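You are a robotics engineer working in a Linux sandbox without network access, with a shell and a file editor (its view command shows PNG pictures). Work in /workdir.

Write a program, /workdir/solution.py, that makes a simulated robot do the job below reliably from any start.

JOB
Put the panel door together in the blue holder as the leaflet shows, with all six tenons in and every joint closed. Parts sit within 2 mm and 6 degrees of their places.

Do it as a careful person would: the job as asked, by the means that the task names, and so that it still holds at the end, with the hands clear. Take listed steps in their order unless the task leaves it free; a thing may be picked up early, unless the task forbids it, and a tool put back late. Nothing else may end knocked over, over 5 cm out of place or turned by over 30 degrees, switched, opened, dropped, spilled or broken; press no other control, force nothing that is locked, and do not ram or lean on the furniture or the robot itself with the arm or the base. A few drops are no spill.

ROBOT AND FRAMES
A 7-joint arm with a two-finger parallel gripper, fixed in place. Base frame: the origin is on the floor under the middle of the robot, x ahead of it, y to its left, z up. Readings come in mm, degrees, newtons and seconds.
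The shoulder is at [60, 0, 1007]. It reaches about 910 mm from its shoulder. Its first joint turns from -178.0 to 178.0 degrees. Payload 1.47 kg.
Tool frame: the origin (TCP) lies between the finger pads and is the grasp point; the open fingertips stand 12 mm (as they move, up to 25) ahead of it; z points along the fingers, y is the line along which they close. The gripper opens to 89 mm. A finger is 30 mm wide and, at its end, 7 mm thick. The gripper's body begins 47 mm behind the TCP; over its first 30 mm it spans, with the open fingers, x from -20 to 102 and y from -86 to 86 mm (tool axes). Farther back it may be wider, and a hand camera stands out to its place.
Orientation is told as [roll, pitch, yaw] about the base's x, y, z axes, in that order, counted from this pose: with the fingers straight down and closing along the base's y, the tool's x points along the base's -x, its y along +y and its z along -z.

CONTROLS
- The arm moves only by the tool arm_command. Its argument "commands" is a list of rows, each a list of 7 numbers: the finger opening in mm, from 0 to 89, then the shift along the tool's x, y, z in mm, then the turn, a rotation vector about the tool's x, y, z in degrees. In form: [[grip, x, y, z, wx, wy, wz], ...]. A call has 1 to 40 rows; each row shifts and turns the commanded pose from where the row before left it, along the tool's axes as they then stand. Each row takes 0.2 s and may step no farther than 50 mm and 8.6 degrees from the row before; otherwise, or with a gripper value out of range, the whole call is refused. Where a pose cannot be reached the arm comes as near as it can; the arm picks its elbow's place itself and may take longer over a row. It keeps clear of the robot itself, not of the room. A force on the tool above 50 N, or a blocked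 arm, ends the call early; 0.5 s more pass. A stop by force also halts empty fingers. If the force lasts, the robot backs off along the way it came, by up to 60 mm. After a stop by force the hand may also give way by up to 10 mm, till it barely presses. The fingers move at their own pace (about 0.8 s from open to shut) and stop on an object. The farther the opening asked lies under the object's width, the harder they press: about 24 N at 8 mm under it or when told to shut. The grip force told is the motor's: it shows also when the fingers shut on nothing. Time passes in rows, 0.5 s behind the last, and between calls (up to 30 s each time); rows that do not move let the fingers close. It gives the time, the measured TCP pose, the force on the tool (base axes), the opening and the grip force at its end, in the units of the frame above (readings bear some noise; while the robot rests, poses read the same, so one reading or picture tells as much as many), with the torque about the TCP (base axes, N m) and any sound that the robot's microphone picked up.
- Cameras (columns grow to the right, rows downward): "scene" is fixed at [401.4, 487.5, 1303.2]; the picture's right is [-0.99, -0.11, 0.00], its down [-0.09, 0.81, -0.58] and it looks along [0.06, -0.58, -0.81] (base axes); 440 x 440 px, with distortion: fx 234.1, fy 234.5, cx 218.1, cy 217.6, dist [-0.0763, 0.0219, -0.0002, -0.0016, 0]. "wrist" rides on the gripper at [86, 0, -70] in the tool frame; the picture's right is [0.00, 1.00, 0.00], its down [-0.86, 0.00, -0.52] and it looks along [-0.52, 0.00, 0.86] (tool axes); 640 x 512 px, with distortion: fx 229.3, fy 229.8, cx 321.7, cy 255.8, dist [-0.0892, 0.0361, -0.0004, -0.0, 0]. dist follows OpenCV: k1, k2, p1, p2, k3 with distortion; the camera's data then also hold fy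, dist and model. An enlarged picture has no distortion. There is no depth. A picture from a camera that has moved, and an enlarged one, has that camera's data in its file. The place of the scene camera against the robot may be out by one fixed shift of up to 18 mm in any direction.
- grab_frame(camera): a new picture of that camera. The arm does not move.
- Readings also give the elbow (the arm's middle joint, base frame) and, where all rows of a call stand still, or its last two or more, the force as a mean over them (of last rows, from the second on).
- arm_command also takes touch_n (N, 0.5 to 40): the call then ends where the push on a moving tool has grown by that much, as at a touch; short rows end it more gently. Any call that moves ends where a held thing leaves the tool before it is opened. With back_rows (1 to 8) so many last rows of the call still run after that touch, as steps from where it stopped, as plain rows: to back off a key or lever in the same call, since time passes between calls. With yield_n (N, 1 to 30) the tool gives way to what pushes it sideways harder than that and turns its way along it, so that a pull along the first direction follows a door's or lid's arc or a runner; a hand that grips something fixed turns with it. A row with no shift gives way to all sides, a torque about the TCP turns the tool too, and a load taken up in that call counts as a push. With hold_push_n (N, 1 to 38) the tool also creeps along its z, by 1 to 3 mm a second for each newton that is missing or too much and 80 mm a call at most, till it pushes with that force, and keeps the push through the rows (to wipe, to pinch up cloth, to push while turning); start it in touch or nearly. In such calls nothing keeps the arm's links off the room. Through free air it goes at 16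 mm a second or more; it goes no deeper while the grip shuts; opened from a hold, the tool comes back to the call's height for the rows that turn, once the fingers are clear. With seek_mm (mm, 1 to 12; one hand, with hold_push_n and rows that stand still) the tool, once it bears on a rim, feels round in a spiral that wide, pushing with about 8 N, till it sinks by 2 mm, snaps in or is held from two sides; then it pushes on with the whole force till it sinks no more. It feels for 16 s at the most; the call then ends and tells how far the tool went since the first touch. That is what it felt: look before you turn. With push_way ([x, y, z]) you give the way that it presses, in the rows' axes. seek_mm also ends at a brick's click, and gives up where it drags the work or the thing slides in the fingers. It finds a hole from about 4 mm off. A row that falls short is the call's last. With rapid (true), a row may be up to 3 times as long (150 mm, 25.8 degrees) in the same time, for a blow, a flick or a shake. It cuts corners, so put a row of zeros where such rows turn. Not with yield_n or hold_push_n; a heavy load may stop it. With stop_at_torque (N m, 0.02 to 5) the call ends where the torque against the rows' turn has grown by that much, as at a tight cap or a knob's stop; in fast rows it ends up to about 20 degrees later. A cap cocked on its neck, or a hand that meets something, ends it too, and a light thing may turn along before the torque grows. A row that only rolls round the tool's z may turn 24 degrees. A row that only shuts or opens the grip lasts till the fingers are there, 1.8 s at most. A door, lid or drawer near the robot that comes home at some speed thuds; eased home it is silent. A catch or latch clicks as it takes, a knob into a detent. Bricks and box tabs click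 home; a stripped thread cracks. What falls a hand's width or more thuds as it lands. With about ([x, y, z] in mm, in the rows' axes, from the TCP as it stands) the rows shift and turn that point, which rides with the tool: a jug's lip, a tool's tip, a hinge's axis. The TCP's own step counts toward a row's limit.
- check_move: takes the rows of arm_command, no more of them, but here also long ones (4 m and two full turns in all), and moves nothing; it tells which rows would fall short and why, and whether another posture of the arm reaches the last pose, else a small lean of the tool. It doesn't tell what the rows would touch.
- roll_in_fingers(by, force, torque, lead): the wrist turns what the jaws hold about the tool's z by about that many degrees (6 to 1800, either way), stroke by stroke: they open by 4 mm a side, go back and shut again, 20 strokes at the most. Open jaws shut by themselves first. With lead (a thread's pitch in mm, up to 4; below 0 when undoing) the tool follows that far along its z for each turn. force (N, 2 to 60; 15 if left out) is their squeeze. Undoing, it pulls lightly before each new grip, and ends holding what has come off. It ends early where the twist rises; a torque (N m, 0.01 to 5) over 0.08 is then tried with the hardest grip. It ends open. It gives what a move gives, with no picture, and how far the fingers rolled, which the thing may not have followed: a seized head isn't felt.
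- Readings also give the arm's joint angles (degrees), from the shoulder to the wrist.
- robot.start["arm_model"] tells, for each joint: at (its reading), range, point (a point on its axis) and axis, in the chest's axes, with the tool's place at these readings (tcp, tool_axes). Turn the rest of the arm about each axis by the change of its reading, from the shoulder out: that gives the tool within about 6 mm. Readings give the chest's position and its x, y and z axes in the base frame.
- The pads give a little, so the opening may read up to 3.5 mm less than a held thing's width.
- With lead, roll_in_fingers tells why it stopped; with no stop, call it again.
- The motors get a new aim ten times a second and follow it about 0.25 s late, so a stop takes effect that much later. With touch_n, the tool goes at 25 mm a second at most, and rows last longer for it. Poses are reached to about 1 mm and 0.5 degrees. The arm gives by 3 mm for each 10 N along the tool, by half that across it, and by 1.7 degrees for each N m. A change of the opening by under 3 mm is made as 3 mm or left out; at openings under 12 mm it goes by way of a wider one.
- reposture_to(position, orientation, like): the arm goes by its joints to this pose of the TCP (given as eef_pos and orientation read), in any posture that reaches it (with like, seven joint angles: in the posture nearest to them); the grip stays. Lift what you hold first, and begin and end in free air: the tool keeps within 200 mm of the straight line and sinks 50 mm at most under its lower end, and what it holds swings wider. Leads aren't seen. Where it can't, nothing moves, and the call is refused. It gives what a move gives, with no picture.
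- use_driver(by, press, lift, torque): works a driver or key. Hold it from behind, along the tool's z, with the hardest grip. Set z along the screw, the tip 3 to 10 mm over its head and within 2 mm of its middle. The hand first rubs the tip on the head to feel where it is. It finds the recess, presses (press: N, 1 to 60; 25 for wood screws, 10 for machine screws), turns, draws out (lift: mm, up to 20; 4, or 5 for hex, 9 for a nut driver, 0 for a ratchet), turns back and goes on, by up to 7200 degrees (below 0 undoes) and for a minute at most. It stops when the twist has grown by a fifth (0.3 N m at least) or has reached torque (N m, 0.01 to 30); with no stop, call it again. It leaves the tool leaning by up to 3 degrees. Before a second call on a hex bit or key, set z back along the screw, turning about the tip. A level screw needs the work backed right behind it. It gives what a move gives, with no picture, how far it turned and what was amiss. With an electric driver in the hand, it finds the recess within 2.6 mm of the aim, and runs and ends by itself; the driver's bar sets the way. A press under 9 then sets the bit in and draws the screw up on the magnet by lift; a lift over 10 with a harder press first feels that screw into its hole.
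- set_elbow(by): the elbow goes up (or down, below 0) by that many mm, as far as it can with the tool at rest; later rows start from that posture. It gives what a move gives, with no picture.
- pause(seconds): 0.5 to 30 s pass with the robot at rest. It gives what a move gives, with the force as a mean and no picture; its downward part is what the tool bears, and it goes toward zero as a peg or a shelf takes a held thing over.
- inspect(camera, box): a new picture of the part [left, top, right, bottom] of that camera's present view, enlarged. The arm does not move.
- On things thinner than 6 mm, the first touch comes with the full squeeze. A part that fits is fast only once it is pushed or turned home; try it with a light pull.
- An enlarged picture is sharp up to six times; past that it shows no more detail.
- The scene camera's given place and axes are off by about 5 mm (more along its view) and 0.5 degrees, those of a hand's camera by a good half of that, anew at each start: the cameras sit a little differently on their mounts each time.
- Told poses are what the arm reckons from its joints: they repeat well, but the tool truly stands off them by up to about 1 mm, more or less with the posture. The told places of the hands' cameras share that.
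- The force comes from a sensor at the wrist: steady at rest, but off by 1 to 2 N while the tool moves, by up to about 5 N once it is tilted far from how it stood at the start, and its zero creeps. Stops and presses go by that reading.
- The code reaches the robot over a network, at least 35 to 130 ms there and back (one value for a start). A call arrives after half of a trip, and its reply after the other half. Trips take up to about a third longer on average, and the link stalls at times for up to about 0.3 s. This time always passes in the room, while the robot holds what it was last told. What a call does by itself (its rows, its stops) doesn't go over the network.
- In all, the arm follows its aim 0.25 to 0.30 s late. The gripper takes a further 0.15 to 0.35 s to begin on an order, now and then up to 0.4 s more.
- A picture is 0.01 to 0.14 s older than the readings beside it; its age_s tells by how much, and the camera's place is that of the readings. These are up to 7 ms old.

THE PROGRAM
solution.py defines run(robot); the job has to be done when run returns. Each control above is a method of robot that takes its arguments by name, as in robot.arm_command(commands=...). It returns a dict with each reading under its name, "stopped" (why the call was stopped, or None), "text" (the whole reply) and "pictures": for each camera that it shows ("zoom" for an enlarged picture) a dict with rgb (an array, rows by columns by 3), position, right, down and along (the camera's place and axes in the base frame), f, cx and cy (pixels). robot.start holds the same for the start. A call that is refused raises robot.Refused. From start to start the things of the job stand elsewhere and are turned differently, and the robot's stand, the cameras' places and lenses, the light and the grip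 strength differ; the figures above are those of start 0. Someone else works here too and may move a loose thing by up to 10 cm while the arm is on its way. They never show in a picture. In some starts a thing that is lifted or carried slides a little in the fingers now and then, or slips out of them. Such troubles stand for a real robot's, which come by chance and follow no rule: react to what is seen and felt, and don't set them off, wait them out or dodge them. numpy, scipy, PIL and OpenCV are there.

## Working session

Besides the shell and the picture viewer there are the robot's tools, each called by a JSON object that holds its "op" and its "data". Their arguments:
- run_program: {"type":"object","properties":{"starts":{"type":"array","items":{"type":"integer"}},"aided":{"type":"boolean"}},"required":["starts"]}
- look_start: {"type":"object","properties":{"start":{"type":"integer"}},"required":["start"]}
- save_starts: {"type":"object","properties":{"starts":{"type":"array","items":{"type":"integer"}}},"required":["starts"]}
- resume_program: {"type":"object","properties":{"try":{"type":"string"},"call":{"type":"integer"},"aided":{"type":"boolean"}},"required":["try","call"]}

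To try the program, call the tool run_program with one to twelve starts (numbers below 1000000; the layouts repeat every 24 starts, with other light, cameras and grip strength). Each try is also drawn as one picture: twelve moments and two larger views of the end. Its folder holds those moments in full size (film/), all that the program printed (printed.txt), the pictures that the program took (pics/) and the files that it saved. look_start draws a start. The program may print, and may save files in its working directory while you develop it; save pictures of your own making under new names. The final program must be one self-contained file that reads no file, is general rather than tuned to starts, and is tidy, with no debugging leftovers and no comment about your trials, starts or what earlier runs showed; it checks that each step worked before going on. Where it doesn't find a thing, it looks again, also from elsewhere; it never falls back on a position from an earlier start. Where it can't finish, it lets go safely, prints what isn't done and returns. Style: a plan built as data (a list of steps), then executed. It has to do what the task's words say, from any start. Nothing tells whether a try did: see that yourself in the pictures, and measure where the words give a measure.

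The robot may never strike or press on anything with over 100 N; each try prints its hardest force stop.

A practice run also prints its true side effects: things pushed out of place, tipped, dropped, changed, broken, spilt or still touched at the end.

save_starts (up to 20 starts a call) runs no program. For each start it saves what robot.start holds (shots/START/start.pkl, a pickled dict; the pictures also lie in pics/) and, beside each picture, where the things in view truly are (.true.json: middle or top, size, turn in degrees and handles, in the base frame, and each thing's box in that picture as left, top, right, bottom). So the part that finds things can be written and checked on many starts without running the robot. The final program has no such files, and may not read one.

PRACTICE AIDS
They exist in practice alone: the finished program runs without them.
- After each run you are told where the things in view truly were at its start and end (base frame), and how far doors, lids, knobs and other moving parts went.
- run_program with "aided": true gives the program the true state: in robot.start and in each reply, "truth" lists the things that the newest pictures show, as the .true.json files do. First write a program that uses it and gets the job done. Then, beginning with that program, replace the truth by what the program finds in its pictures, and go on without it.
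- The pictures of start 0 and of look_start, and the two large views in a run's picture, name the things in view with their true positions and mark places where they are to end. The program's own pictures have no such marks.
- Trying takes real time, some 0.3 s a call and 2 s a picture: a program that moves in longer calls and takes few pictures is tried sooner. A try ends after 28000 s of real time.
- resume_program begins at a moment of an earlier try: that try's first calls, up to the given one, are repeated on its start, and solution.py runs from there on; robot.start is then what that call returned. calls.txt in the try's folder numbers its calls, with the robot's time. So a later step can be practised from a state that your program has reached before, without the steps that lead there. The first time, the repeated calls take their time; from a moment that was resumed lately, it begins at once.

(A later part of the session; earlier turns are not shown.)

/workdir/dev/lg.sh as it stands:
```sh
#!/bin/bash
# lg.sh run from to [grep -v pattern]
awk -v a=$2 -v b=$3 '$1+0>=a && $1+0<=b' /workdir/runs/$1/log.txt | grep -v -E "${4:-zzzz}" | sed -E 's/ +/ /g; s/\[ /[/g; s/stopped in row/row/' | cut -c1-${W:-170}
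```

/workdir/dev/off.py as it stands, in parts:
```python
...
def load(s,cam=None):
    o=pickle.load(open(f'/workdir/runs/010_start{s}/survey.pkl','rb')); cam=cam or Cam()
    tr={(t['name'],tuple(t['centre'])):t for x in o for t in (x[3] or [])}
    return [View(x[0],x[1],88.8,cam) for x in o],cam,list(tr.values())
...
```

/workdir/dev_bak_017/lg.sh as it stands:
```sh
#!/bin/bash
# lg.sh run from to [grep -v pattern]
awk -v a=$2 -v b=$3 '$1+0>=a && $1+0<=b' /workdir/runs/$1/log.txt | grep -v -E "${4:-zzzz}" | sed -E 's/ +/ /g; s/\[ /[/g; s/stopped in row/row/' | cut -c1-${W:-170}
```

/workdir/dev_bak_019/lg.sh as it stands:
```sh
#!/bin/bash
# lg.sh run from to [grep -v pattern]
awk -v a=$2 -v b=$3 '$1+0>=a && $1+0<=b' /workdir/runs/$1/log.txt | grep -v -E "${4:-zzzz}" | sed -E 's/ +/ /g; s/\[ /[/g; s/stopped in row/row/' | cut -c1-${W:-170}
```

View /workdir/runs/021_start89/film.png

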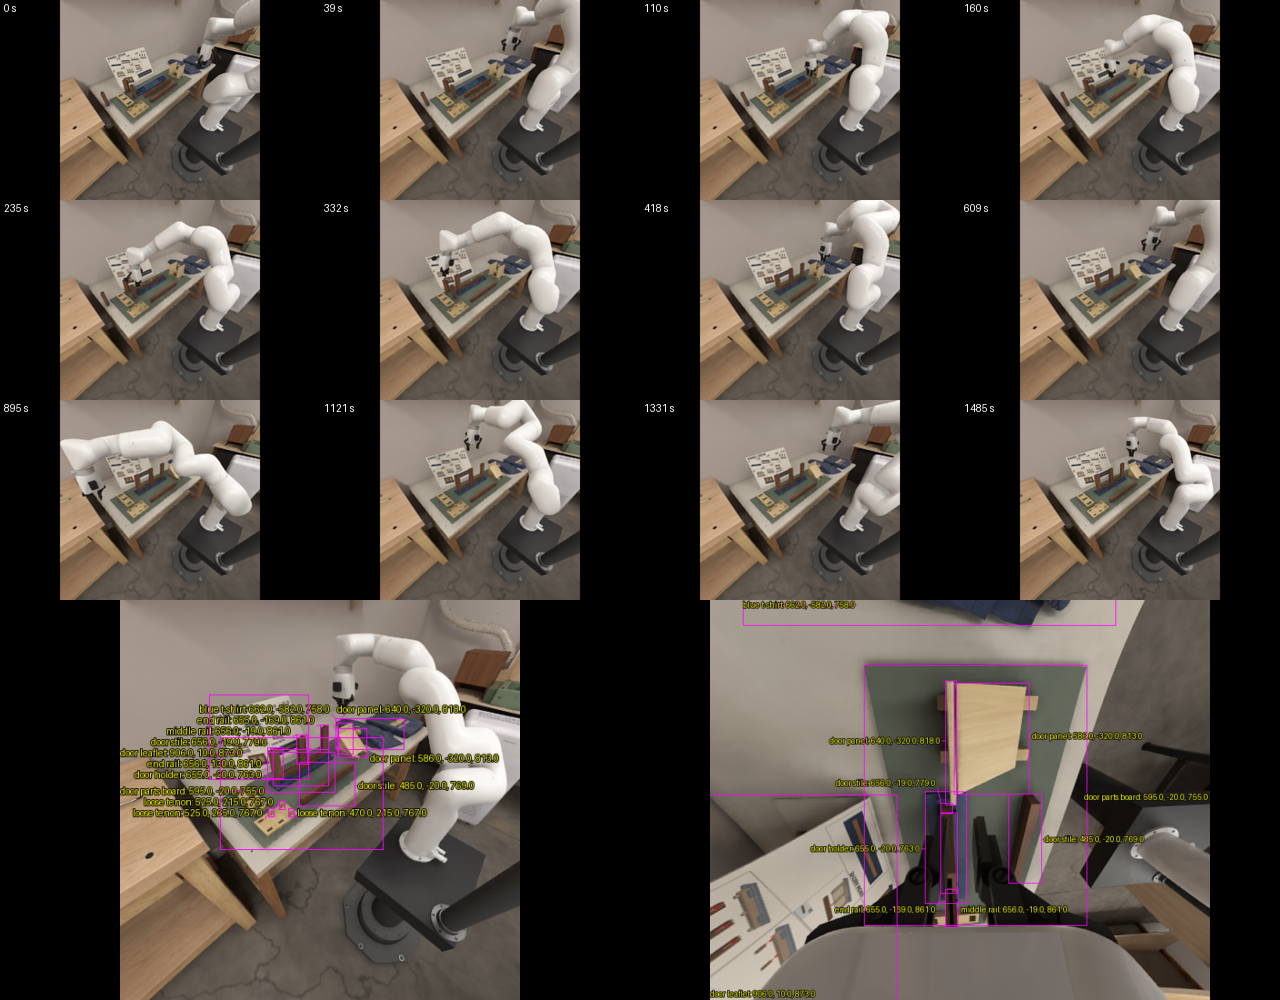

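```bash
cd /workdir/dev; W=190 ./lg.sh 021_start87 250 330 | head -40; echo; W=190 ./lg.sh 021_start89 216 305 | head -30; cat p5_find.py
```

```text
250 520 SETBACK the panel slipped out of the fingers
266 556 fit look_for panel [264, 266] [3.66 0.13 0.87 0.35 -0.44 -0.03] sup 0.11/0.00 n 644
270 562 fit look_for panel [268, 270] [-1.78 0.1 0.07 0.02 -0.17 -0.08] sup 0.20/0.05 n 550
274 568 fit look_for panel [272, 274] [0.8 0.05 -0.97 -0.04 0.25 -0.34] sup 0.14/0.03 n 513
278 598 fit refit panel [276, 278] [0.05 -0.23 -0.18 -0.05 -0.02 0.01] sup 0.98/0.97 n 517
278 598 STOCK [555.55 -19.43 758.53] True ['panel@[532.1 -320.1 818. ] yaw-90 tilt1.9', 'stile@[385.4 -19.5 768.5] yaw90 tilt180.0', 'panel@[485.3 -319.9 813.7] yaw90 tilt129.4'] 13
278 598 FIT panel@[532.1 -320.1 818. ] yaw-90 tilt1.9 -> [-75. 0. 101.5] w6 lean 2/0 cost 1.4 [0. 0. 60.]
280 608 fit measure_mouth assembly [280] [1.4 0.86 0.04 0. 0.16 0.4 ] sup 0.70/0.77 n 368
282 610 fit measure_mouth assembly [282] [0.87 1.59 -0.1 -0.02 0.05 0.12] sup 0.88/1.00 n 282
287 620 fit refit panel [284, 287] [-1.71 3.21 1.18 -0.68 -0.09 -0.25] sup 0.35/0.03 n 597
287 620 fit refit panel [284, 287] [0.18 0.72 0.04 -2.28 0. 0.22] sup 0.62/0.07 n 592
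287 620 fit examine panel [284] [0.13 0.11 0.15 -0.02 0.01 0.03] sup 0.68/0.09 n 294
287 620 fit examine panel [287] [0.07 -0.12 0.2 0.07 -0.01 0.08] sup 0.68/0.07 n 298
287 620 SETBACK the panel is not where it was
303 659 fit look_for panel [301, 303] [0.84 1.2 -1.09 -0.29 0.01 -0.07] sup 0.38/0.10 n 670
303 659 fit look_for panel [301, 303] [4.54 -0.17 4.4 0.28 -0.08 0.02] sup 0.11/0.00 n 562
307 667 fit look_for panel [305, 307] [-1.22 -0.02 1.81 0.02 0.03 0.39] sup 0.16/0.06 n 552
311 674 fit look_for panel [309, 311] [0.78 -0.16 -0.89 0.01 0.29 -0.07] sup 0.15/0.03 n 512
315 701 fit refit panel [313, 315] [-0.14 -0.06 0. -0.05 0.15 0.05] sup 0.97/0.95 n 569
315 701 STOCK [555.55 -19.43 758.53] True ['stile@[385.4 -19.5 768.5] yaw90 tilt180.0', 'panel@[485.3 -319.9 813.7] yaw90 tilt129.4', 'panel@[539.4 -320. 818.8] yaw-90 tilt4.7'] 13
315 701 FIT panel@[539.4 -320. 818.8] yaw-90 tilt4.7 -> [-75. 0. 101.5] w6 lean 5/0 cost 1.4 [0. 0. 60.]
317 712 fit measure_mouth assembly [317] [1.56 0.76 0.01 -0.08 0.1 0.44] sup 0.78/0.79 n 368
319 715 fit measure_mouth assembly [319] [0.68 1.52 -0.04 -0.04 0.05 0.07] sup 0.88/1.00 n 282
324 726 fit refit panel [321, 324] [-0.16 -0.06 0. 0.09 0.06 0.05] sup 0.94/0.99 n 569
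324 726 fit examine panel [321] [0.03 0.07 -0.02 -0.02 0.03 0.01] sup 0.99/0.99 n 283
324 726 fit examine panel [324] [-0.09 -0.05 -0.07 0.03 -0. -0. ] sup 0.99/0.99 n 286
327 731 closed gap 5.9 F [0.3 0. 0.4]
328 734 TRUTH door panel [488. -320. 811.] {'yaw': -90.0, 'tilt': 54}
328 734 TRUTH door panel [548. -320. 841.] {'yaw': -90.0, 'tilt': 4}
328 734 picked gap 6.3 F [0.5 -0.3 -1.5] q [2. 34. -47. 87. 22. 73. 43.]
328 734 Traceback (most recent call last):
328 734 END real 1103 cpu 208

216 436 SETBACK the panel slipped out of the fingers
232 472 fit look_for panel [230, 232] [-5.45 1.41 -2.16 -0.26 -0.17 -0.09] sup 0.13/0.03 n 612
236 477 fit look_for panel [234, 236] [-3.07 -0.13 -2.65 0.78 -0.03 0.18] sup 0.21/0.02 n 526
240 484 fit look_for panel [238, 240] [1.98 -1.07 5.65 0.47 -0.2 -0.14] sup 0.34/0.03 n 550
244 504 fit refit panel [242, 244] [0.05 0. -0.03 0. -0.15 -0.04] sup 0.64/0.51 n 686
244 504 STOCK [655.74 -19.01 758.94] True ['panel@[632.7 -320.1 817.6] yaw-90 tilt1.9', 'stile@[485.6 -19.2 768.9] yaw90 tilt180.0', 'panel@[612.2 450.4 806.4] yaw-0 tilt6.1'] 13
244 504 FIT panel@[632.7 -320.1 817.6] yaw-90 tilt1.9 -> [-75. 0. 101.5] w6 lean 2/0 cost 0.3 [0. 0. 54.]
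246 512 fit measure_mouth assembly [246] [0.65 1.37 -0.06 -0.08 0.06 -0.08] sup 0.85/1.00 n 280
248 515 fit measure_mouth assembly [248] [-0.43 0.84 0.02 -0.03 -0.15 0.13] sup 0.79/0.77 n 366
253 524 fit refit panel [250, 253] [0.44 2.96 -2.82 -1.63 0.07 -0.04] sup 0.50/0.10 n 655
253 524 fit refit panel [250, 253] [0.78 1.36 -0. -1.45 0. 0. ] sup 0.55/0.19 n 711
253 524 fit examine panel [250] [0.22 0.07 -0.04 0.02 0.03 -0.02] sup 0.61/0.28 n 354
253 524 fit examine panel [253] [0.1 0.02 -0.01 0.07 -0.01 0.03] sup 0.51/0.10 n 359
253 524 SETBACK the panel is not where it was
269 564 fit look_for panel [267, 269] [0.05 2.83 4.05 -1.51 0.05 -0.09] sup 0.39/0.26 n 699
269 564 fit look_for panel [267, 269] [0.95 -1.38 1.31 0.33 0.14 -0.4 ] sup 0.09/0.00 n 691
273 570 fit look_for panel [271, 273] [-2.78 -0.44 -2.58 1.04 -0.11 0.36] sup 0.20/0.03 n 523
277 576 fit look_for panel [275, 277] [1.58 -1.28 5.34 0.54 -0.07 -0.14] sup 0.23/0.02 n 471
301 685 STOCK [655.74 -19.01 758.94] True ['stile@[485.6 -19.2 768.9] yaw90 tilt180.0', 'panel@[612.2 450.4 806.4] yaw-0 tilt6.1'] 12
301 685 SCOOP panel@[612.2 450.4 806.4] yaw-0 tilt6.1 contact [-25. 0. 58.] open 16.6 lean 4 -> [533.3 -319.24 817.94]
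304 709 fill panel [612. 450. 806.] -0.78
305 709 fill panel [612. 450. 806.] -0.75
305 709 SETBACK the panel has been moved
# ---------------------------------------------------------------- finding things by their colour

def depth_map(view, solid):
    """For each pixel, how far from the camera it meets the solid."""
    depth = np.full(view.rgb.shape[:2], 1e4, np.float32)
    wires = np.array(blocks(centred((1, 1, 1))), float)
    wires = np.linspace(wires[:, 0], wires[:, 1], 9).reshape(-1, 3)
    for pose, half in zip(solid.poses, solid.halves):
        points = carry(pose, wires * half)
        points = points[(points - view.eye) @ view.pose[:3, 2] > 5]
        if len(points):
            (left, top), (right, bottom) = np.clip(
                np.percentile(view.project(points), (0, 100), axis=0) + [[-2], [3]], 0, 4000).astype(int)
            window = depth[top:bottom, left:right]
            rays = view.all_rays[top:bottom, left:right] @ (view.pose[:3, :3].T @ pose[:3, :3])
            enter, leave = slab_passage(carry(inverse(pose), view.eye), rays, half)
            window[:] = np.minimum(window, np.where((enter < leave) & (leave > 0), enter, 1e4))
    return depth


def blue_patches(view, height):
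    """Middle, heading, length and width of each blue patch, as if it lay level at that height."""
    mask = cv2.morphologyEx((view.likeness("blue") > 0.5).astype(np.uint8), cv2.MORPH_OPEN, np.ones((3, 3)))
    patches = []
    for contour in cv2.findContours(mask, cv2.RETR_EXTERNAL, cv2.CHAIN_APPROX_NONE)[0]:
        if cv2.contourArea(contour) > 250 and view.within(contour[:, 0], 1).all():
            middle, sides, angle = cv2.minAreaRect(view.on_plane(contour[:, 0], height)[:, :2].astype(np.float32))
            patches.append((np.r_[middle, height], angle + 90 * (sides[1] > sides[0]), max(sides), min(sides)))
    return patches


def find_holder(view):
    """The holder's pose from one wide view, or None. Its known length tells how far off it is."""
    fits = []
    for middle, yaw, length, width in blue_patches(view, view.eye[2] - 400):
        if 3.6 < length / max(width, 1) < 5.4:
            place = view.eye + (middle - view.eye) * 376 / length
            for half_turn in (0, 180):
                fit = Fit(shift(place) @ spin(Z * (yaw + half_turn)))
                for spread in ((4, 4, 8, 0.4, 0.4, 1), (2, 2, 3, 0.4, 0.4, 0.4)):
                    fit = fit_edges(FIXTURES, fit.pose, [view], spread)
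                fits.append(fit)
    best = max(fits, key=lambda fit: fit.support, default=None)
    if best is None or best.support < 0.6:
        return None
    return shift(best.pose[:3, 3]) @ spin(Z * heading(best.pose[:3, 0]))


def find_leaflet(views, holder):
    """The leaflet's pose from the blue figure on it, or None."""
    table = holder[2, 3] + TABLE_TOP
    for view in views:
        for middle, yaw, length, width in blue_patches(view, table + LEAFLET_MARK[2]):
            if 160 < length < 230 and width < 110:
                yaw += 180 * (abs(wrap(yaw - heading(holder[:3, 0]))) > 90)
                fit = Fit(shift(middle) @ spin(Z * yaw) @ shift(-LEAFLET_MARK))
                for spread in ((6, 6, 0.3, 0.1, 0.1, 3), (2, 2, 0.3, 0.1, 0.1, 0.5)):
                    fit = fit_edges(LEAFLET, fit.pose, views, spread)
                if fit.support > 0.6:
                    return fit.pose
    return None


def skin(shape):
    """Points spread over the shape's hull, each with the area vector that it stands for."""
    counts = np.clip(np.rint(shape.half / shape.half.min() * 1.6), 3, 8).astype(int)
    inner = shape.half - np.minimum(0.25 * shape.half, 2.5)
    ticks = [np.linspace(-half, half, count) for count, half in zip(counts, inner)]
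    points, areas = [], []
    for axis, side in itertools.product(range(3), (1, -1)):
        face = list(itertools.product(*ticks[:axis], [side * (shape.half[axis] - 0.5)], *ticks[axis + 1:]))
        points += face
        areas += [np.eye(3)[axis] * 2 * shape.half.prod() / shape.half[axis] / len(face)] * len(face)
    return np.array(points), np.array(areas)


class Evidence:
    """Where the views show a shape's colour (+1) or lack it (-1), unless known things account for that."""

    def __init__(self, views, shape, known):
        def solid_of(shapes):
            return sum((other.solid.at(pose) for other, pose in known if other in shapes), Boxes())

        self.views, self.maps = views, []
        self.solid = solid_of([other for other, _ in known])
        # Tenons are of a warmer shade than the racks.
        paler = [RACKS] if shape is TENON else []
        alike = solid_of([other for other, _ in known if other.colour == shape.colour and other not in paler])
        for view in views:
            values = 2 * np.where(depth_map(view, solid_of(paler).grown(2)) < 1e4,
                                  view.likeness("amber"), view.likeness(shape.colour)) - 1
            values[(depth_map(view, alike.grown(2)) < 1e4) & (values > 0)] = 0
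            values[[0, -1]] = values[:, [0, -1]] = 0
            self.maps.append(np.dstack([values, depth_map(view, self.solid.grown(1) + view.hand.grown(2))]))

    def at(self, index, points):
        view = self.views[index]
        values, depth = np.moveaxis(sample(self.maps[index], view.project(points)), -1, 0)
        return values * (np.linalg.norm(points - view.eye, axis=-1) < depth + 4)

    def hull(self, points):
        """The points that have the colour in several views and lack it in none."""
        votes = np.zeros(len(points))
        for index in range(len(self.views)):
            here = self.at(index, points)
            points, votes = points[here > -0.5], (votes + here)[here > -0.5]
        points = points[votes > min(1.5, len(self.views) - 0.5)]
        return points[~self.solid.grown(2).contain(points)]

    def blobs(self, points, spacing, volume):
        """The connected parts of the hull; first those that have about the given volume."""
        points = self.hull(points)
        if not len(points):
            return []
        tree = cKDTree(points)
        _, labels = connected_components(tree.sparse_distance_matrix(tree, 1.5 * spacing), directed=False)
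        misfits = np.abs(np.log(np.bincount(labels) * spacing ** 3 / volume))
        return [points[labels == label] for label in np.argsort(misfits) if misfits[label] < 3]

    def cover(self, shape, poses):
        """For each pose, the evidence under the shape's outlines, and the area that bears any."""
        points, areas = skin(shape)
        turns = poses[:, :3, :3].transpose(0, 2, 1)
        points, areas = points @ turns + poses[:, None, :3, 3], areas @ turns
        total, sight = np.zeros((2, len(poses)))
        for index, view in enumerate(self.views):
            weights = np.abs((areas * unit(points - view.eye)).sum(2))
            here = self.at(index, points)
            total += (weights * here).sum(1)
            sight += (weights * (here != 0)).sum(1)
        return total, sight

    def fill(self, shape, pose):
        """How well the shape's outlines are filled, from -1 to 1; None if it is hardly in sight."""
        total, sight = self.cover(shape, pose[None])
        return total[0] / sight[0] if sight[0] > 2 * shape.half.prod() / np.median(shape.half) else None

    def search(self, shape, seeds, floor):
        """Poses in which the shape covers most of the colour: one for each way to rest, one leaning."""
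        chance = np.random.default_rng(0)
        levers = np.sqrt((shape.half ** 2).sum() - shape.half ** 2)
        found = []
        for resting in [*RESTING, None] if len(seeds) else ():
            poses = np.tile(np.eye(4), (1500, 1, 1))
            poses[:, :3, 3] = chance.choice(seeds, len(poses))
            if resting is None:
                poses[:, :3, :3], free = Rotation.random(len(poses), random_state=chance).as_matrix(), np.ones(3)
            else:
                poses[:, :3, :3] = Rotation.from_rotvec(Z * chance.uniform(0, np.pi, (len(poses), 1))).as_matrix()
                poses, free = poses @ resting, np.abs(resting[2, :3])
            for step in np.geomspace(0.3 * np.median(shape.half) + 3, 0.5, 14):
                poses[:, 2, 3] = np.maximum(poses[:, 2, 3], floor + np.abs(poses[:, 2, :3]) @ shape.half)
                best = poses[np.argsort(-self.cover(shape, poses)[0])[:20]]
                sizes = chance.normal(size=(240, 6)) * step * (chance.random((240, 6)) < 0.6)
                steps = np.tile(np.eye(4), (240, 1, 1))
                steps[:, :3, 3] = sizes[:, :3] * np.sqrt(shape.half / np.median(shape.half))
                steps[:, :3, :3] = Rotation.from_rotvec(sizes[:, 3:] * free / levers).as_matrix()
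                poses = np.r_[best, np.tile(best, (12, 1, 1)) @ steps]
            found.append(best[0])
        return found


def edge_votes(shape, edges, pose, views, screens):
    """How many points of these edges of the shape are in sight, and how many of them show."""
    seen = shown = 0
    for view in views:
        _, pixels, normals = edge_points(shape.only(edges), pose, view, screens, 100)
        if len(pixels):
            places, clearness = edge_candidates(view, pixels, normals, 5, 4)
            seen += len(pixels)
            shown += ((clearness * (np.abs(places) < 1.5)).max(1) > 0.35).sum()
    return seen, shown
```

```bash
cd /workdir/dev; cat p3_shapes.py | sed -n 1,144p; cat st.py; cat t9.py
```

```text
# ---------------------------------------------------------------- the kit

def ring(*corners):
    return list(zip(corners, corners[1:] + corners[:1]))


def oblong(x0, x1, y0, y1):
    return [(x0, y0), (x1, y0), (x1, y1), (x0, y1)]


def rim(outline, z):
    return ring(*[(x, y, z) for x, y in outline])


def prism(outline, z0, z1):
    """The edges of an upright prism."""
    return rim(outline, z0) + rim(outline, z1) + [((x, y, z0), (x, y, z1)) for x, y in outline]


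def blocks(spans):
    return [edge for span in spans for edge in prism(oblong(*span[:4]), *span[4:])]


def centred(*halves):
    return [(-x, x, -y, y, -z, z) for x, y, z in halves]


class Shape:
    """A thing's edges and solid, its colour, and the half turns that leave it the same."""

    def __init__(self, name, edges, solid, colour=None, half_turns=()):
        self.name, self.colour = name, colour
        self.edges = np.array(edges, float)
        self.solid = solid if isinstance(solid, Boxes) else Boxes.spanning(*solid)
        self.half = np.abs(self.edges).max((0, 1))
        self.hull = Boxes(np.eye(4), self.half)
        self.symmetries = [np.eye(4)] + [spin(axis * 180) for axis in half_turns]

    def only(self, edges, solid=None):
        return Shape(self.name, edges, solid or self.solid, self.colour)

    @cached_property
    def plain(self):
        """The shape without its grooves and mortises."""
        return self if self.colour == "pale" else self.only(blocks(centred(self.half)), self.hull)

    @cached_property
    def restings(self):
        """The different ways in which it can rest on one of its faces."""
        ways = []
        for way in RESTING + [spin(X * 180) @ way for way in RESTING]:
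            if not any(np.allclose((way @ turn)[2], other[2]) for turn in self.symmetries for other in ways):
                ways.append(way)
        return ways


RESTING = [np.eye(4), spin(Y * 90), spin(X * 90)]
JOINT_SPACING = 150.0
BOARD_TOP, TABLE_TOP = -10.0, -19.0
STILE_SLOTS = [edge for x0, x1, y in [(-160.2, -139.8, 4.2), (-137.7, -12.3, 3.5), (-10.2, 10.2, 4.2),
                                      (12.3, 137.7, 3.5), (139.8, 160.2, 4.2)]
               for edge in rim(oblong(x0, x1, -y, y), 20)]
RAIL_GROOVE = [edge for y in (-3.5, 3.5)
               for edge in ring((12.3, y, -62.5), (20, y, -62.5), (20, y, 62.5), (12.3, y, 62.5))[:3]]


def rail_shape(name, both_grooved):
    grooved = [(20, -10), (20, -3.5), (12.3, -3.5), (12.3, 3.5), (20, 3.5), (20, 10)]
    other = grooved if both_grooved else [(20, -10), (20, 10)]
    mortise = oblong(-10.2, 10.2, -4.2, 4.2)
    edges = prism(grooved + [(-x, -y) for x, y in other], -62.5, 62.5) + rim(mortise, 62.5) + rim(mortise, -62.5)
    spans = [(-20, 20, 3.5, 10, -62.5, 62.5), (-20, 20, -10, -3.5, -62.5, 62.5),
             (-12.3 if both_grooved else -20, 12.3, -10, 10, -62.5, 62.5)]
    return Shape(name, edges, spans, "brown", [X, Y, Z] if both_grooved else [X])


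def tenon_shape():
    def octagon(x, y, cut):
        half = [(x, cut - y), (x, y - cut), (x - cut, y), (cut - x, y)]
        return half + [(-a, -b) for a, b in half]

    tip = octagon(8.8, 2.8, 1.3)
    edges = prism(octagon(10, 4, 2), -16, 16) + rim(tip, 18) + rim(tip, -18)
    spans = centred((10, 2, 16), (9, 3, 16), (8, 4, 16), (8.8, 1.5, 18), (7.5, 2.8, 18))
    return Shape("tenon", edges, spans, "pale", [X, Y, Z])


def panel_shape():
    tip = oblong(-59.8, 59.8, -1.8, 1.8)
    edges = prism(oblong(-61, 61, -3, 3), -67, 67) + rim(tip, 69) + rim(tip, -69)
    return Shape("panel", edges, centred((61, 3, 67), (59.8, 1.8, 69)), "pale", [X, Y, Z])


def holder_shape():
    spans = [(-185, 185, -40, 40, BOARD_TOP, 0)]
    for end in (1, -1):
        spans += [(end * 170.7, end * 180.5, -18, 18, 0, 14)]
        spans += [(end * 90, end * 150, side * 10.7, side * 18.5, 0, 17.5) for side in (1, -1)]
    return Shape("holder", blocks(spans), spans, "blue")


def leaflet_shape():
    """Its origin lies on the table, under the middle of the sheet's lower edge."""
    print_marks = [edge for span in [(8.5, 192, 25, 64.5), (16, 184.3, 40, 49.5), (-210, 210, 0, 300)]
                   for edge in rim(oblong(*span), 0)]
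    solid = Boxes.spanning((-210, 210, 0, 300, -4, 0)).at(LEAFLET_FACE) + Boxes.spanning((-210, 210, 1, 193, 0, 4))
    return Shape("leaflet", carry(LEAFLET_FACE, print_marks), solid)


# The parts board and its racks are told in the holder's frame.
BOARD_SPAN = (-390, 390, -225, 105, TABLE_TOP, BOARD_TOP)
RACK_SPANS = [(-332, -268, -86, 86, BOARD_TOP, 10), (-357, -213, -201, -114, BOARD_TOP, 2),
              (250, 270, -150, 4, BOARD_TOP, 12), (330, 350, -150, 4, BOARD_TOP, 12)]
LEVELS = sorted({TABLE_TOP, BOARD_TOP, 0.0, *(span[5] for span in RACK_SPANS)})
TENON_SOCKETS = [shift(x, y, 8) for y in (-130, -185) for x in (-235, -285, -335)]
PANEL_SLOTS = [shift(300, y, 59) for y in (-23, -123)]
LEAFLET_FACE = shift(0, 0, 5.7) @ spin(X * 60)
LEAFLET_MARK = carry(LEAFLET_FACE, (100, 45, 0))

STILE = Shape("stile", blocks(centred((170, 10, 20))) + STILE_SLOTS, centred((170, 10, 20)), "brown", [Z])
END_RAIL = rail_shape("end rail", False)
MIDDLE_RAIL = rail_shape("middle rail", True)
TENON = tenon_shape()
PANEL = panel_shape()
HOLDER = holder_shape()
LEAFLET = leaflet_shape()
RACKS = Shape("racks", blocks(RACK_SPANS), RACK_SPANS, "pale")
BOARD = Shape("parts board", blocks([BOARD_SPAN]), [BOARD_SPAN])
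FINGERS = Shape("open fingers", [
    edge for side in (1, -1) for edge in np.array([
        ((15.65, 51.87, -6), (15.65, 51.87, 6)), ((15.49, 47.3, 10.35), (15.49, 50.7, 10.35)),
        ((-8, 44.4, 10.49), (10, 44.4, 10.49)), ((-14.13, 44.4, -21), (-14.13, 44.4, 5))]) * (1, side, 1)], [])


def assembly(things):
    """One shape out of several, each given with its pose."""
    solid = sum((shape.solid.at(pose) for shape, pose in things), Boxes())
    edges = np.concatenate([carry(pose, shape.edges) for shape, pose in things])
    return Shape("assembly", edges, solid)


FIXTURES = assembly([(shape, np.eye(4)) for shape in (HOLDER, RACKS, BOARD)])


from off import *
class R:
    class Refused(Exception): pass
SH={s.name:s for s in KIT}; SEATS=[q for st in PLAN for q in st.seats]
def joiner(start):
    r=R(); r.start=pickle.load(open(f'/workdir/shots/{start%24}/start.pkl','rb')); return Joiner(r)
def restore(run,n=None):
    S=pickle.load(open(f'/workdir/runs/{run}/states.pkl','rb')); s=S[-1] if n is None else [s for s in S if s['n']>=n][0]
    j=joiner(int(run.split('start')[1])); W=j.place; W.holder,W.leaflet=s['holder'],s['leaflet']; j.arm.aim=s['aim']
    W.parts=[Part(SH[n],p,None if i is None else SEATS[i]) for n,p,i in s['parts']]; return j
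def why(j,part):
    P=j.planner; G=grasps_of(part.shape); c=P.posture_costs(part.shape,part.pose,LIFT); ok=np.nonzero(np.isfinite(c))[0]
    tools=part.pose@np.array([g.tool for g in G]); print(part.shape.name,part.pose[:3,3],'long axis',part.pose[:3,2],'grasps',len(G),'lean ok',(lean_of(tools)<62).sum(),'reach ok',len(ok))
    obs=j.place.obstacles(part); t=[P.tightness(tools[i],G[i],obs,LIFT) for i in ok]; good=ok[np.isfinite(t)] if len(ok) else []
    print('  free',len(good),sorted(set((int(G[i].width),int(lean_of(tools[i]))) for i in good)))
    if len(ok) and not len(good):
        best=max(ok,key=lambda i:P.room(tools[i],hand_boxes(G[i].opening),obs)); print('  best room',P.room(tools[best],hand_boxes(G[best].opening),obs),G[best].width,lean_of(tools[best]))
        print('  ',[(s.name,round(hand_boxes(G[best].opening).at(tools[best]).clearance(s.solid.at(p)),1)) for s,p in j.place.things(part) if hand_boxes(G[best].opening).at(tools[best]).clearance(s.solid.at(p))<3])
def view_at(j,run,call,opening=89):
    fn=pic_files(run)[call]; d=json.load(open(fn[:-4]+'.json')); d['rgb']=cv2.imread(fn)[:,:,::-1].copy(); d['call']=call
    F=first_meta(run); told=frame(np.c_[d['right'],d['down'],d['along']],d['position'])
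    if d['rgb'].shape[:2]==(512,640) and 'dist' in d: tool=told@F
    else:
        m=[v for f in run_fits(run) for v in f['views'] if v[0].get('call')==call]; return run_view(run,*m[0],j.camera)
    return View(d,tool,opening,j.camera)
@cache
def first_meta(run):
    m,tool,_=run_fits(run)[0]['views'][0]; return inverse(frame(np.c_[m['right'],m['down'],m['along']],m['position']))@tool
def wide_calls(run,a,b): return [int(l.split()[0]) for l in open(f'/workdir/runs/{run}/calls.txt') if 'grab_frame' in l and a<=int(l.split()[0])<=b]
_restore=restore
def restore(run,n=None):
    S=pickle.load(open(f'/workdir/runs/{run}/states.pkl','rb')); s=S[-1] if n is None else [s for s in S if s['n']>=n][0]
    j=_restore(run,n); j.camera.mount=s['mount']; j.camera.board_tint=s['tint']; return j
def crop(v,p,r=30,scale=4):
    u=v.project(np.array([p],float))[0].round().astype(int); im=np.pad(v.rgb,((r,r),(r,r),(0,0)))
    u=np.clip(u,0,np.array(v.rgb.shape[1::-1])-1); c=im[u[1]:u[1]+2*r,u[0]:u[0]+2*r]
    return cv2.resize((255*(c[:,:,::-1]/255.)**0.7).astype(np.uint8),None,fx=scale,fy=scale,interpolation=cv2.INTER_CUBIC)
def dry(j):
    j.fit_part=lambda p,t,s: print('  FIT',p.shape.name,t.grasp.width,lean_of(p.pose@t.grasp.tool).round(),lean_of(t.tool).round(),t.grasp.contact,'%.1f'%t.cost)
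    j.park=lambda p,t: print('  PARK',p.shape.name,t.grasp.width,lean_of(p.pose@t.grasp.tool).round(),lean_of(t.tool).round(),t.goal[:3,3],t.goal[2,:3],'%.1f'%t.cost)
    j.scoop_up=lambda p,c,g: print('  SCOOP',c.grasp.contact,'open %.1f lean %.0f'%(c.opening,lean_of(p.pose@c.path[0])),(p.pose@c.path[1])[:3,3],(p.pose@c.path[1])[:3,2],g[:3,3])
    j.drag=lambda p,t,w: print('  DRAG',p.shape.name,lean_of(t).round(),w)
    t0=time.time()
    try: j.advance(j.next_seats())
    except Setback as e:
        if 'dragged' not in str(e): print('  ',e,'%.0fs'%(time.time()-t0))
from st import *
exec(open('truth.py').read())
for run in sys.argv[1:]:
    j=restore(run,0); W=j.place; t0=time.time(); C=wide_calls(run,3,16); V=[view_at(j,run,c) for c in C]
    W.parts=[p for p in W.parts if p.shape in (TENON,PANEL)]; T=true_things(int(run.split('start')[1])%24); out=[]
    for shape in [STILE]*2+[END_RAIL]*3:
        p=W.find(shape,V,True)
        if p is None: out.append('NONE'); continue
        W.parts.append(p); t=min(T,key=lambda t:np.linalg.norm(t['centre']-p.pose[:3,3]))
        out.append('%s%s'%(t['name'][5 if 'door' in t['name'] else 0],(p.pose[:3,3]-t['centre']).round().astype(int)))
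    print(run,len(V),' '.join(out),'%.0fs'%(time.time()-t0),flush=True)
```

```bash
cd /workdir/dev; export PYTHONPATH=.:$PYTHONPATH; cat v1.py | head -30; python v1.py 021/89:244:0 021/89:244:1 021/89:269:0:0 021/89:269:1:0; grep -n "grab_frame" ../runs/021_start89/calls.txt | awk -F: '{print $2}' | awk '{printf "%s ", $1}'
```

```text
from off import *
ims=[]
for a in sys.argv[1:]:
    run,c,*rest=a.split(':'); run=run if 'start' in run else '%s_start%s'%tuple(run.split('/')); which=int(rest[0]) if rest else -1
    F=[f for f in run_fits(run) if f['n']==int(c)]; f=F[int(rest[1]) if len(rest)>1 else 0]; shape,views,screens=unpack_fit(f)
    im=draw(views[which],[(shape,f['result'])],1,screens=screens); cv2.putText(im,'%s %s %.2f'%(a,f['who'],f['support']),(5,15),0,0.5,(0,255,255)); ims.append(im)
cv2.imwrite('/tmp/a.png',tile(ims,2 if len(ims)<5 else 3))
4 6 8 10 12 14 16 52 75 98 119 139 160 182 205 218 220 222 224 226 228 251 255 257 259 261 263 265 287 289 291 293 295 297 304 307 309 311 313 315 317 345 347 349 351 353 355 358 361 363 365 367 369 371 393 395 397 399 401 403 410 415 417 419 421 423 425 443 445 447 449 451 453 455 457 459 461 463 465 495 498 500 502 504 506 508 536 
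```

View /tmp/a.png

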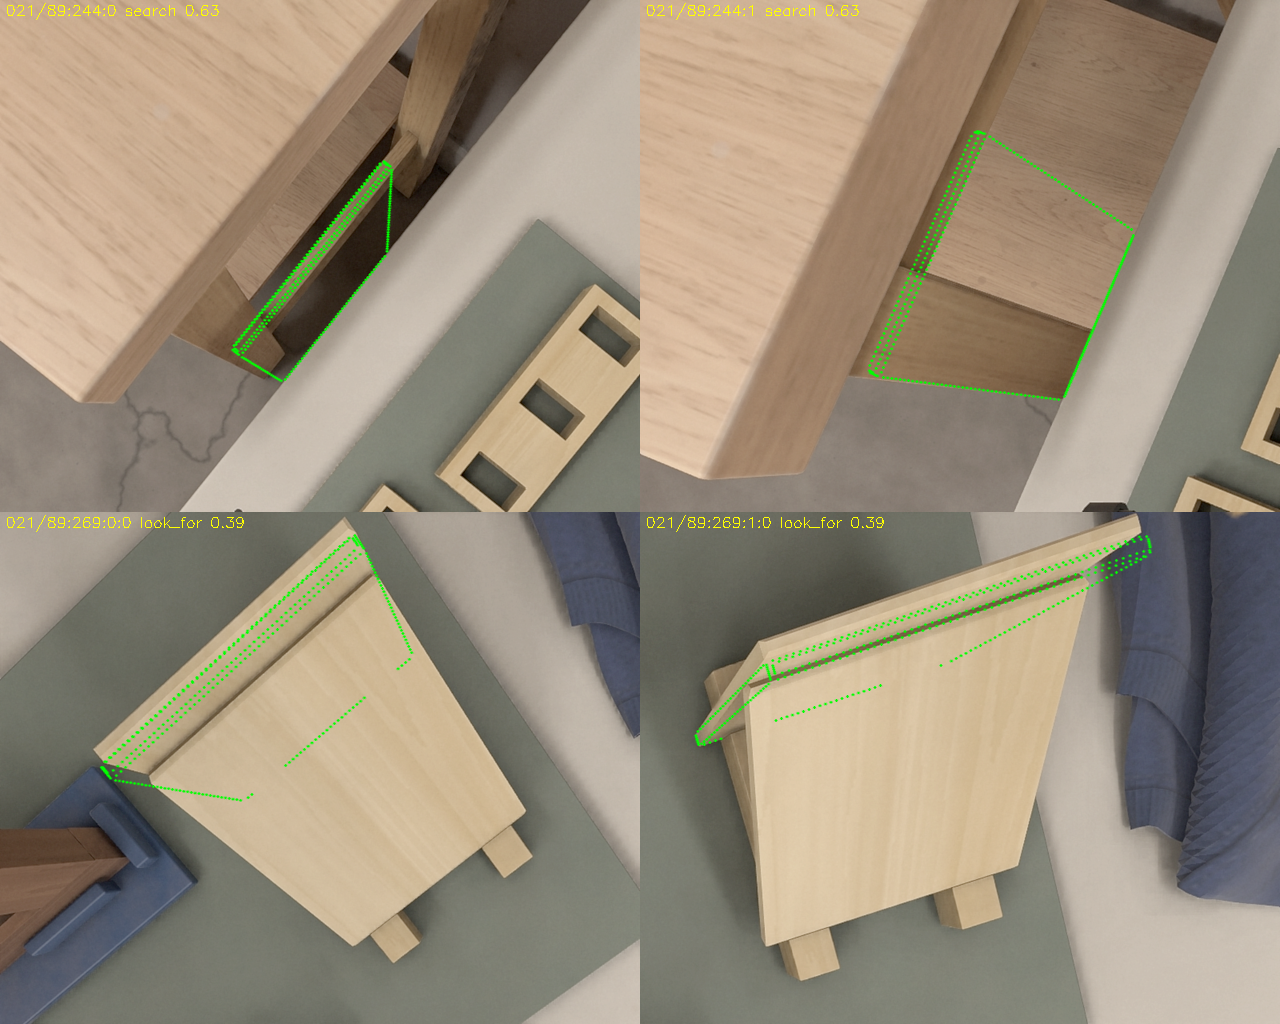

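```bash
cd /workdir/dev; tail -5 ../runs/021_start87/calls.txt | cut -c1-600; cat p2_arm.py; grep -n "class Fit" -A22 p4_vision.py
```

```text
324 725.8 s inspect
325 727.1 s arm_command
326 729.7 s arm_command
327 731.4 s arm_command
328 733.5 s arm_command
# ---------------------------------------------------------------- arm and hand

TOOL_DOWN = frame(np.diag([-1.0, 1.0, -1.0]))
WIDE_OPEN = 89.0
CAMERA_PLACE = np.array([86.0, 0.0, -70.0])
HAND_BODY = Boxes.spanning(
    (-20, 20, -50, 50, -77, -47), (-36, 36, -50, 50, -150, -77), (-64, -30, -16, 16, -125, -80),
    (-46, 46, -46, 46, -290, -150))
HAND_CAMERA = Boxes.spanning((72, 106, -15, 15, -100, -64), (30, 85, -7, 7, -135, -85))


def fingertip(opening):
    """How far the fingertips stand ahead of the TCP; they swing on 55 mm links."""
    return np.sqrt(55.0 ** 2 - (opening / 2 - 8.9) ** 2) - 29.8


def finger_boxes(opening):
    pad, tip = opening / 2, fingertip(opening)
    finger = [(15, pad, pad + 7, tip - 12, tip), (15, pad, pad + 12, tip - 37, tip - 12),
              (16, pad, pad + 26, tip - 60, tip - 37), (14, 20, max(pad + 42, 68), -100, tip - 52)]
    return Boxes.spanning(*[(-x, x, side * y0, side * y1, z0, z1)
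                            for x, y0, y1, z0, z1 in finger for side in (1, -1)])


def hand_boxes(opening):
    return finger_boxes(opening) + HAND_BODY + HAND_CAMERA


def tool_pose(place, yaw, lean=(0, 0)):
    """The tool turned about the vertical, then leant by a horizontal rotation vector."""
    return shift(place) @ spin([*lean, 0]) @ spin(Z * yaw) @ TOOL_DOWN


def yaw_of(tools):
    return np.degrees(np.arctan2(-tools[..., 1, 0] - tools[..., 0, 1], tools[..., 1, 1] - tools[..., 0, 0]))


def lean_of(tools):
    return np.degrees(np.arccos(np.clip(-tools[..., 2, 2], -1, 1)))


def straight(start, end, step=40.0, turn=7.5):
    """Evenly spaced poses after the start, up to the end."""
    change = difference(start, end)
    count = int(max(np.linalg.norm(change[:3]) / step, np.linalg.norm(change[3:]) / turn)) + 1
    return [start @ nudge(change * (i + 1) / count) for i in range(count)]


def nearest_on(path, pose):
    """The pose on the path that is nearest to a given one, or that one if it lies well off the path."""
    fine = [path[0]] + [stop for pair in zip(path, path[1:]) for stop in straight(*pair, 0.5, 0.2)]
    best = min(fine, key=lambda stop: np.abs((stop - pose) * (200, 200, 200, 1)).sum())
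    return best if np.all(np.less(distance(best, pose), (4, 1.5))) else pose


class Kinematics:
    """What the arm can reach, from the model that the robot tells."""

    def __init__(self, start):
        model = start["arm_model"]
        chest = frame(np.transpose(start["chest axes"]), start["chest position"])
        self.rest = np.array(model["at"])
        self.limits = np.array(model["range"])
        self.points = carry(chest, model["point"])
        self.axes = unit(np.array(model["axis"]) @ chest[:3, :3].T)
        self.tool = chest @ frame(np.transpose(model["tool_axes"]), model["tcp"])
        self.shoulder, elbow, wrist = self.points[[1, 3, 5]]
        self.span = np.linalg.norm(elbow - self.shoulder) + np.linalg.norm(wrist - elbow)
        wrist = carry(inverse(self.tool), wrist)
        self.wrist_back, self.wrist_aside = -wrist[2], np.linalg.norm(wrist[:2])

    def bearing(self, places):
        return heading(places[..., :2] - self.shoulder[:2])

    def twist(self, tools):
        """The tool's yaw, counted from where its camera faces away from the robot."""
        return wrap(yaw_of(tools) - self.bearing(tools[..., :3, 3]) - 180)

    def wrist(self, tools):
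        along = tools[..., :3, 2]
        hub = tools[..., :3, 3] - along * self.wrist_back
        inward = self.shoulder - hub
        return hub + unit(inward - along * (inward * along).sum(-1, keepdims=True)) * self.wrist_aside

    def overreach(self, tools):
        """How much too far from the shoulder the wrist would be; below zero, how much too near."""
        length = np.linalg.norm(self.wrist(tools) - self.shoulder, axis=-1)
        return length - np.clip(length, 225, self.span - 12)

    def forearm(self, pose):
        """A box around the wrist and the near half of the forearm."""
        wrist = self.wrist(pose)
        along = unit(self.shoulder + Z * 100 - wrist)
        across = unit(np.cross(Z, along))
        axes = np.c_[along, across, np.cross(along, across)]
        return Boxes(frame(axes, wrist + along * 70), (120, 70, 52))

    def forward(self, joints):
        chain, points, axes = np.eye(4), [], []
        for point, axis, angle in zip(self.points, self.axes, joints - self.rest):
            points.append(carry(chain, point))
            axes.append(chain[:3, :3] @ axis)
            chain = chain @ shift(point) @ spin(axis * angle) @ shift(-point)
        return chain @ self.tool, np.array(points), np.array(axes)

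    def elbow_up(self, pose):
        """Joint angles that reach the pose with the elbow on top."""
        joints = np.array([self.bearing(pose[:3, 3]), 20, 0, 90, 0, 70, -self.twist(pose)], float)
        for _ in range(60):
            tool, points, axes = self.forward(joints)
            error = difference(tool, pose).reshape(2, 3) @ tool[:3, :3].T
            error = np.r_[np.degrees(error[0] / 300), error[1]]
            jacobian = np.r_[np.cross(axes, tool[:3, 3] - points).T / 300, axes.T]
            solver = jacobian.T @ np.linalg.inv(jacobian @ jacobian.T + 1e-4 * np.eye(6))
            upright = np.eye(7)[2] * -0.3 * joints[2]
            step = solver @ error + (np.eye(7) - solver @ jacobian) @ upright
            joints = np.clip(joints + step / max(1, np.abs(step).max() / 20), *self.limits.T)
        return joints

    def sweep(self, start, end):
        """Poses that lead round the robot, turning the way that the wrist allows."""
        def coordinates(pose):
            place = pose[:3, 3]
            lean = unit(np.cross(-Z, pose[:3, 2])) * lean_of(pose)
            return np.r_[np.linalg.norm(place[:2] - self.shoulder[:2]), self.bearing(place), place[2],
                         self.twist(pose), lean[:2]]

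        def pose_at(radius, bearing, height, twist, *lean):
            place = self.shoulder * (1, 1, 0) + carry(spin(Z * bearing), (radius, 0, height))
            return tool_pose(place, twist + bearing + 180, lean)

        first = coordinates(start)
        change = coordinates(end) - first
        length = np.linalg.norm([change[0], np.radians(change[1]) * first[0], change[2]])
        turn = np.linalg.norm([change[1] + change[3], *change[4:]])
        count = int(max(length / 35, turn / 7)) + 1
        return [pose_at(*first + change * (i + 1) / count) for i in range(count - 1)] + [end]


class Arm:
    """The robot's controls, in base-frame poses."""

    def __init__(self, robot):
        self.robot = robot
        self.kinematics = Kinematics(robot.start)
        self.note(robot.start)
        self.aim = self.tool
        self.opening = min(self.gap, WIDE_OPEN)

    def note(self, reply):
        turn = Rotation.from_euler("xyz", reply["orientation"], degrees=True)
        self.tool = frame(turn.as_matrix(), reply["eef_pos"]) @ TOOL_DOWN
        self.force, self.torque = np.array(reply["force"]), np.array(reply["ft_torque"])
        self.gap = reply["finger_gap"]
        self.joints = np.array(reply["joint angles"])
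        self.elbow = np.array(reply["elbow"])
        self.stopped = reply["stopped"]

    def follow(self, poses, **options):
        """Moves through the poses; returns False if the robot ended the move early."""
        path = [self.aim]
        for pose in poses:
            path += straight(path[-1], pose, 48, 8.4)
        for first in range(0, len(path) - 1, 40):
            leg = path[first:first + 41]
            rows = [[float(self.opening), *difference(a, b).tolist()] for a, b in zip(leg, leg[1:])]
            self.note(self.robot.arm_command(commands=rows, **options))
            self.aim = leg[-1]
            if self.stopped or distance(self.aim, self.tool)[0] > 12:
                self.aim = nearest_on(leg, self.tool)
                return False
        return True

    def move(self, pose, step=40.0, **options):
        return self.follow(straight(self.aim, pose, step), **options)

    def resync(self):
        """In free air the tool stands at its aim, so the reckoning may be corrected."""
        error = difference(self.aim, self.tool)
        far_off = np.linalg.norm(error[:3]) > 2 or np.linalg.norm(error[3:]) > 0.8
        self.aim = self.aim @ nudge(error * (1.0 if far_off else 0.3))

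    def settle_at(self, pose, points):
        """Goes to a pose, again while the joints' coarse steps leave these points aside; False at a touch."""
        for _ in range(4):
            if not self.follow(straight(self.aim, pose, 5) + [pose] * 2, touch_n=5):
                return False
            aside = carry(self.tool @ inverse(pose), points) - points
            if np.linalg.norm(aside[:, :2], axis=1).max() < 0.6:
                break
            self.resync()
        return True

    def keep_elbow_up(self):
        kinematics = self.kinematics
        sag = kinematics.forward(kinematics.elbow_up(self.aim))[1][3, 2] - self.elbow[2]
        if sag > 40:
            self.note(self.robot.set_elbow(by=float(sag)))

    def set_fingers(self, opening):
        self.opening = float(np.clip(opening, 0, WIDE_OPEN))
        self.follow([self.aim] * 2)

    def rest(self):
        self.note(self.robot.pause(seconds=0.5))

    def reposture(self, pose):
        angles = Rotation.from_matrix((pose @ TOOL_DOWN)[:3, :3]).as_euler("xyz", degrees=True)
        self.note(self.robot.reposture_to(position=pose[:3, 3].tolist(), orientation=angles.tolist(),
                                          like=self.kinematics.elbow_up(pose).tolist()))
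        self.aim = pose if distance(pose, self.tool)[0] < 3 else self.tool


147:class Fit:
148-    """A pose, and the share of its edge points that show: of all, and of those that fix its worst axis."""
149-    pose: np.ndarray
150-    support: float = 0.0
151-    weakest: float = 0.0
152-    points: int = 0
153-    mount: np.ndarray = None
154-
155-    @property
156-    def sure(self):
157-        return self.support > 0.62 and self.weakest > 0.5
158-
159-    @property
160-    def merit(self):
161-        return self.support + 0.3 * self.weakest
162-
163-
164-def best_change(jacobian, places, clearness, spread, centre, search):
165-    """The change of parameters that lays the edge points on the edge candidates."""
166-    prior = np.diag(1 / spread ** 2) * len(jacobian) / 60
167-    # Points that alone tell some direction count for more, lest long edges drown them.
168-    shares = ((jacobian @ np.linalg.inv(jacobian.T @ jacobian + prior)) * jacobian).sum(1)
169-    shares = 0.3 / len(shares) + 0.7 * shares / shares.sum()
```

```bash
cd /workdir/runs/021_start87; ls pics | tail -8; for f in $(ls pics/*.json | grep -v true | tail -4); do echo $f; python -c "
import json,sys; d=json.load(open('$f')); print({k:d[k] for k in d if k in ('position','along','age_s')})"; done; ls film
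```

```text
360_zoom.json
360_zoom.png
362_zoom.json
362_zoom.png
363_wrist.json
363_wrist.png
365_zoom.json
365_zoom.png
pics/360_zoom.json
{'position': [555.7, 211.4, 1152.3], 'along': [-0.0004, -0.5131, -0.8584], 'age_s': 0.096}
pics/362_zoom.json
{'position': [556.5, -406.0, 1039.1], 'along': [-0.0666, 0.5189, -0.8523], 'age_s': 0.116}
pics/363_wrist.json
{'position': [556.5, -406.0, 1039.1], 'along': [-0.0667, 0.5188, -0.8523], 'age_s': 0.113}
pics/365_zoom.json
{'position': [555.0, -405.9, 1018.1], 'along': [-0.0669, 0.5191, -0.8521], 'age_s': 0.12}
00_0s.png
01_22s.png
02_83s.png
03_100s.png
04_132s.png
05_183s.png
06_232s.png
07_314s.png
08_397s.png
09_466s.png
10_596s.png
11_734s.png
```

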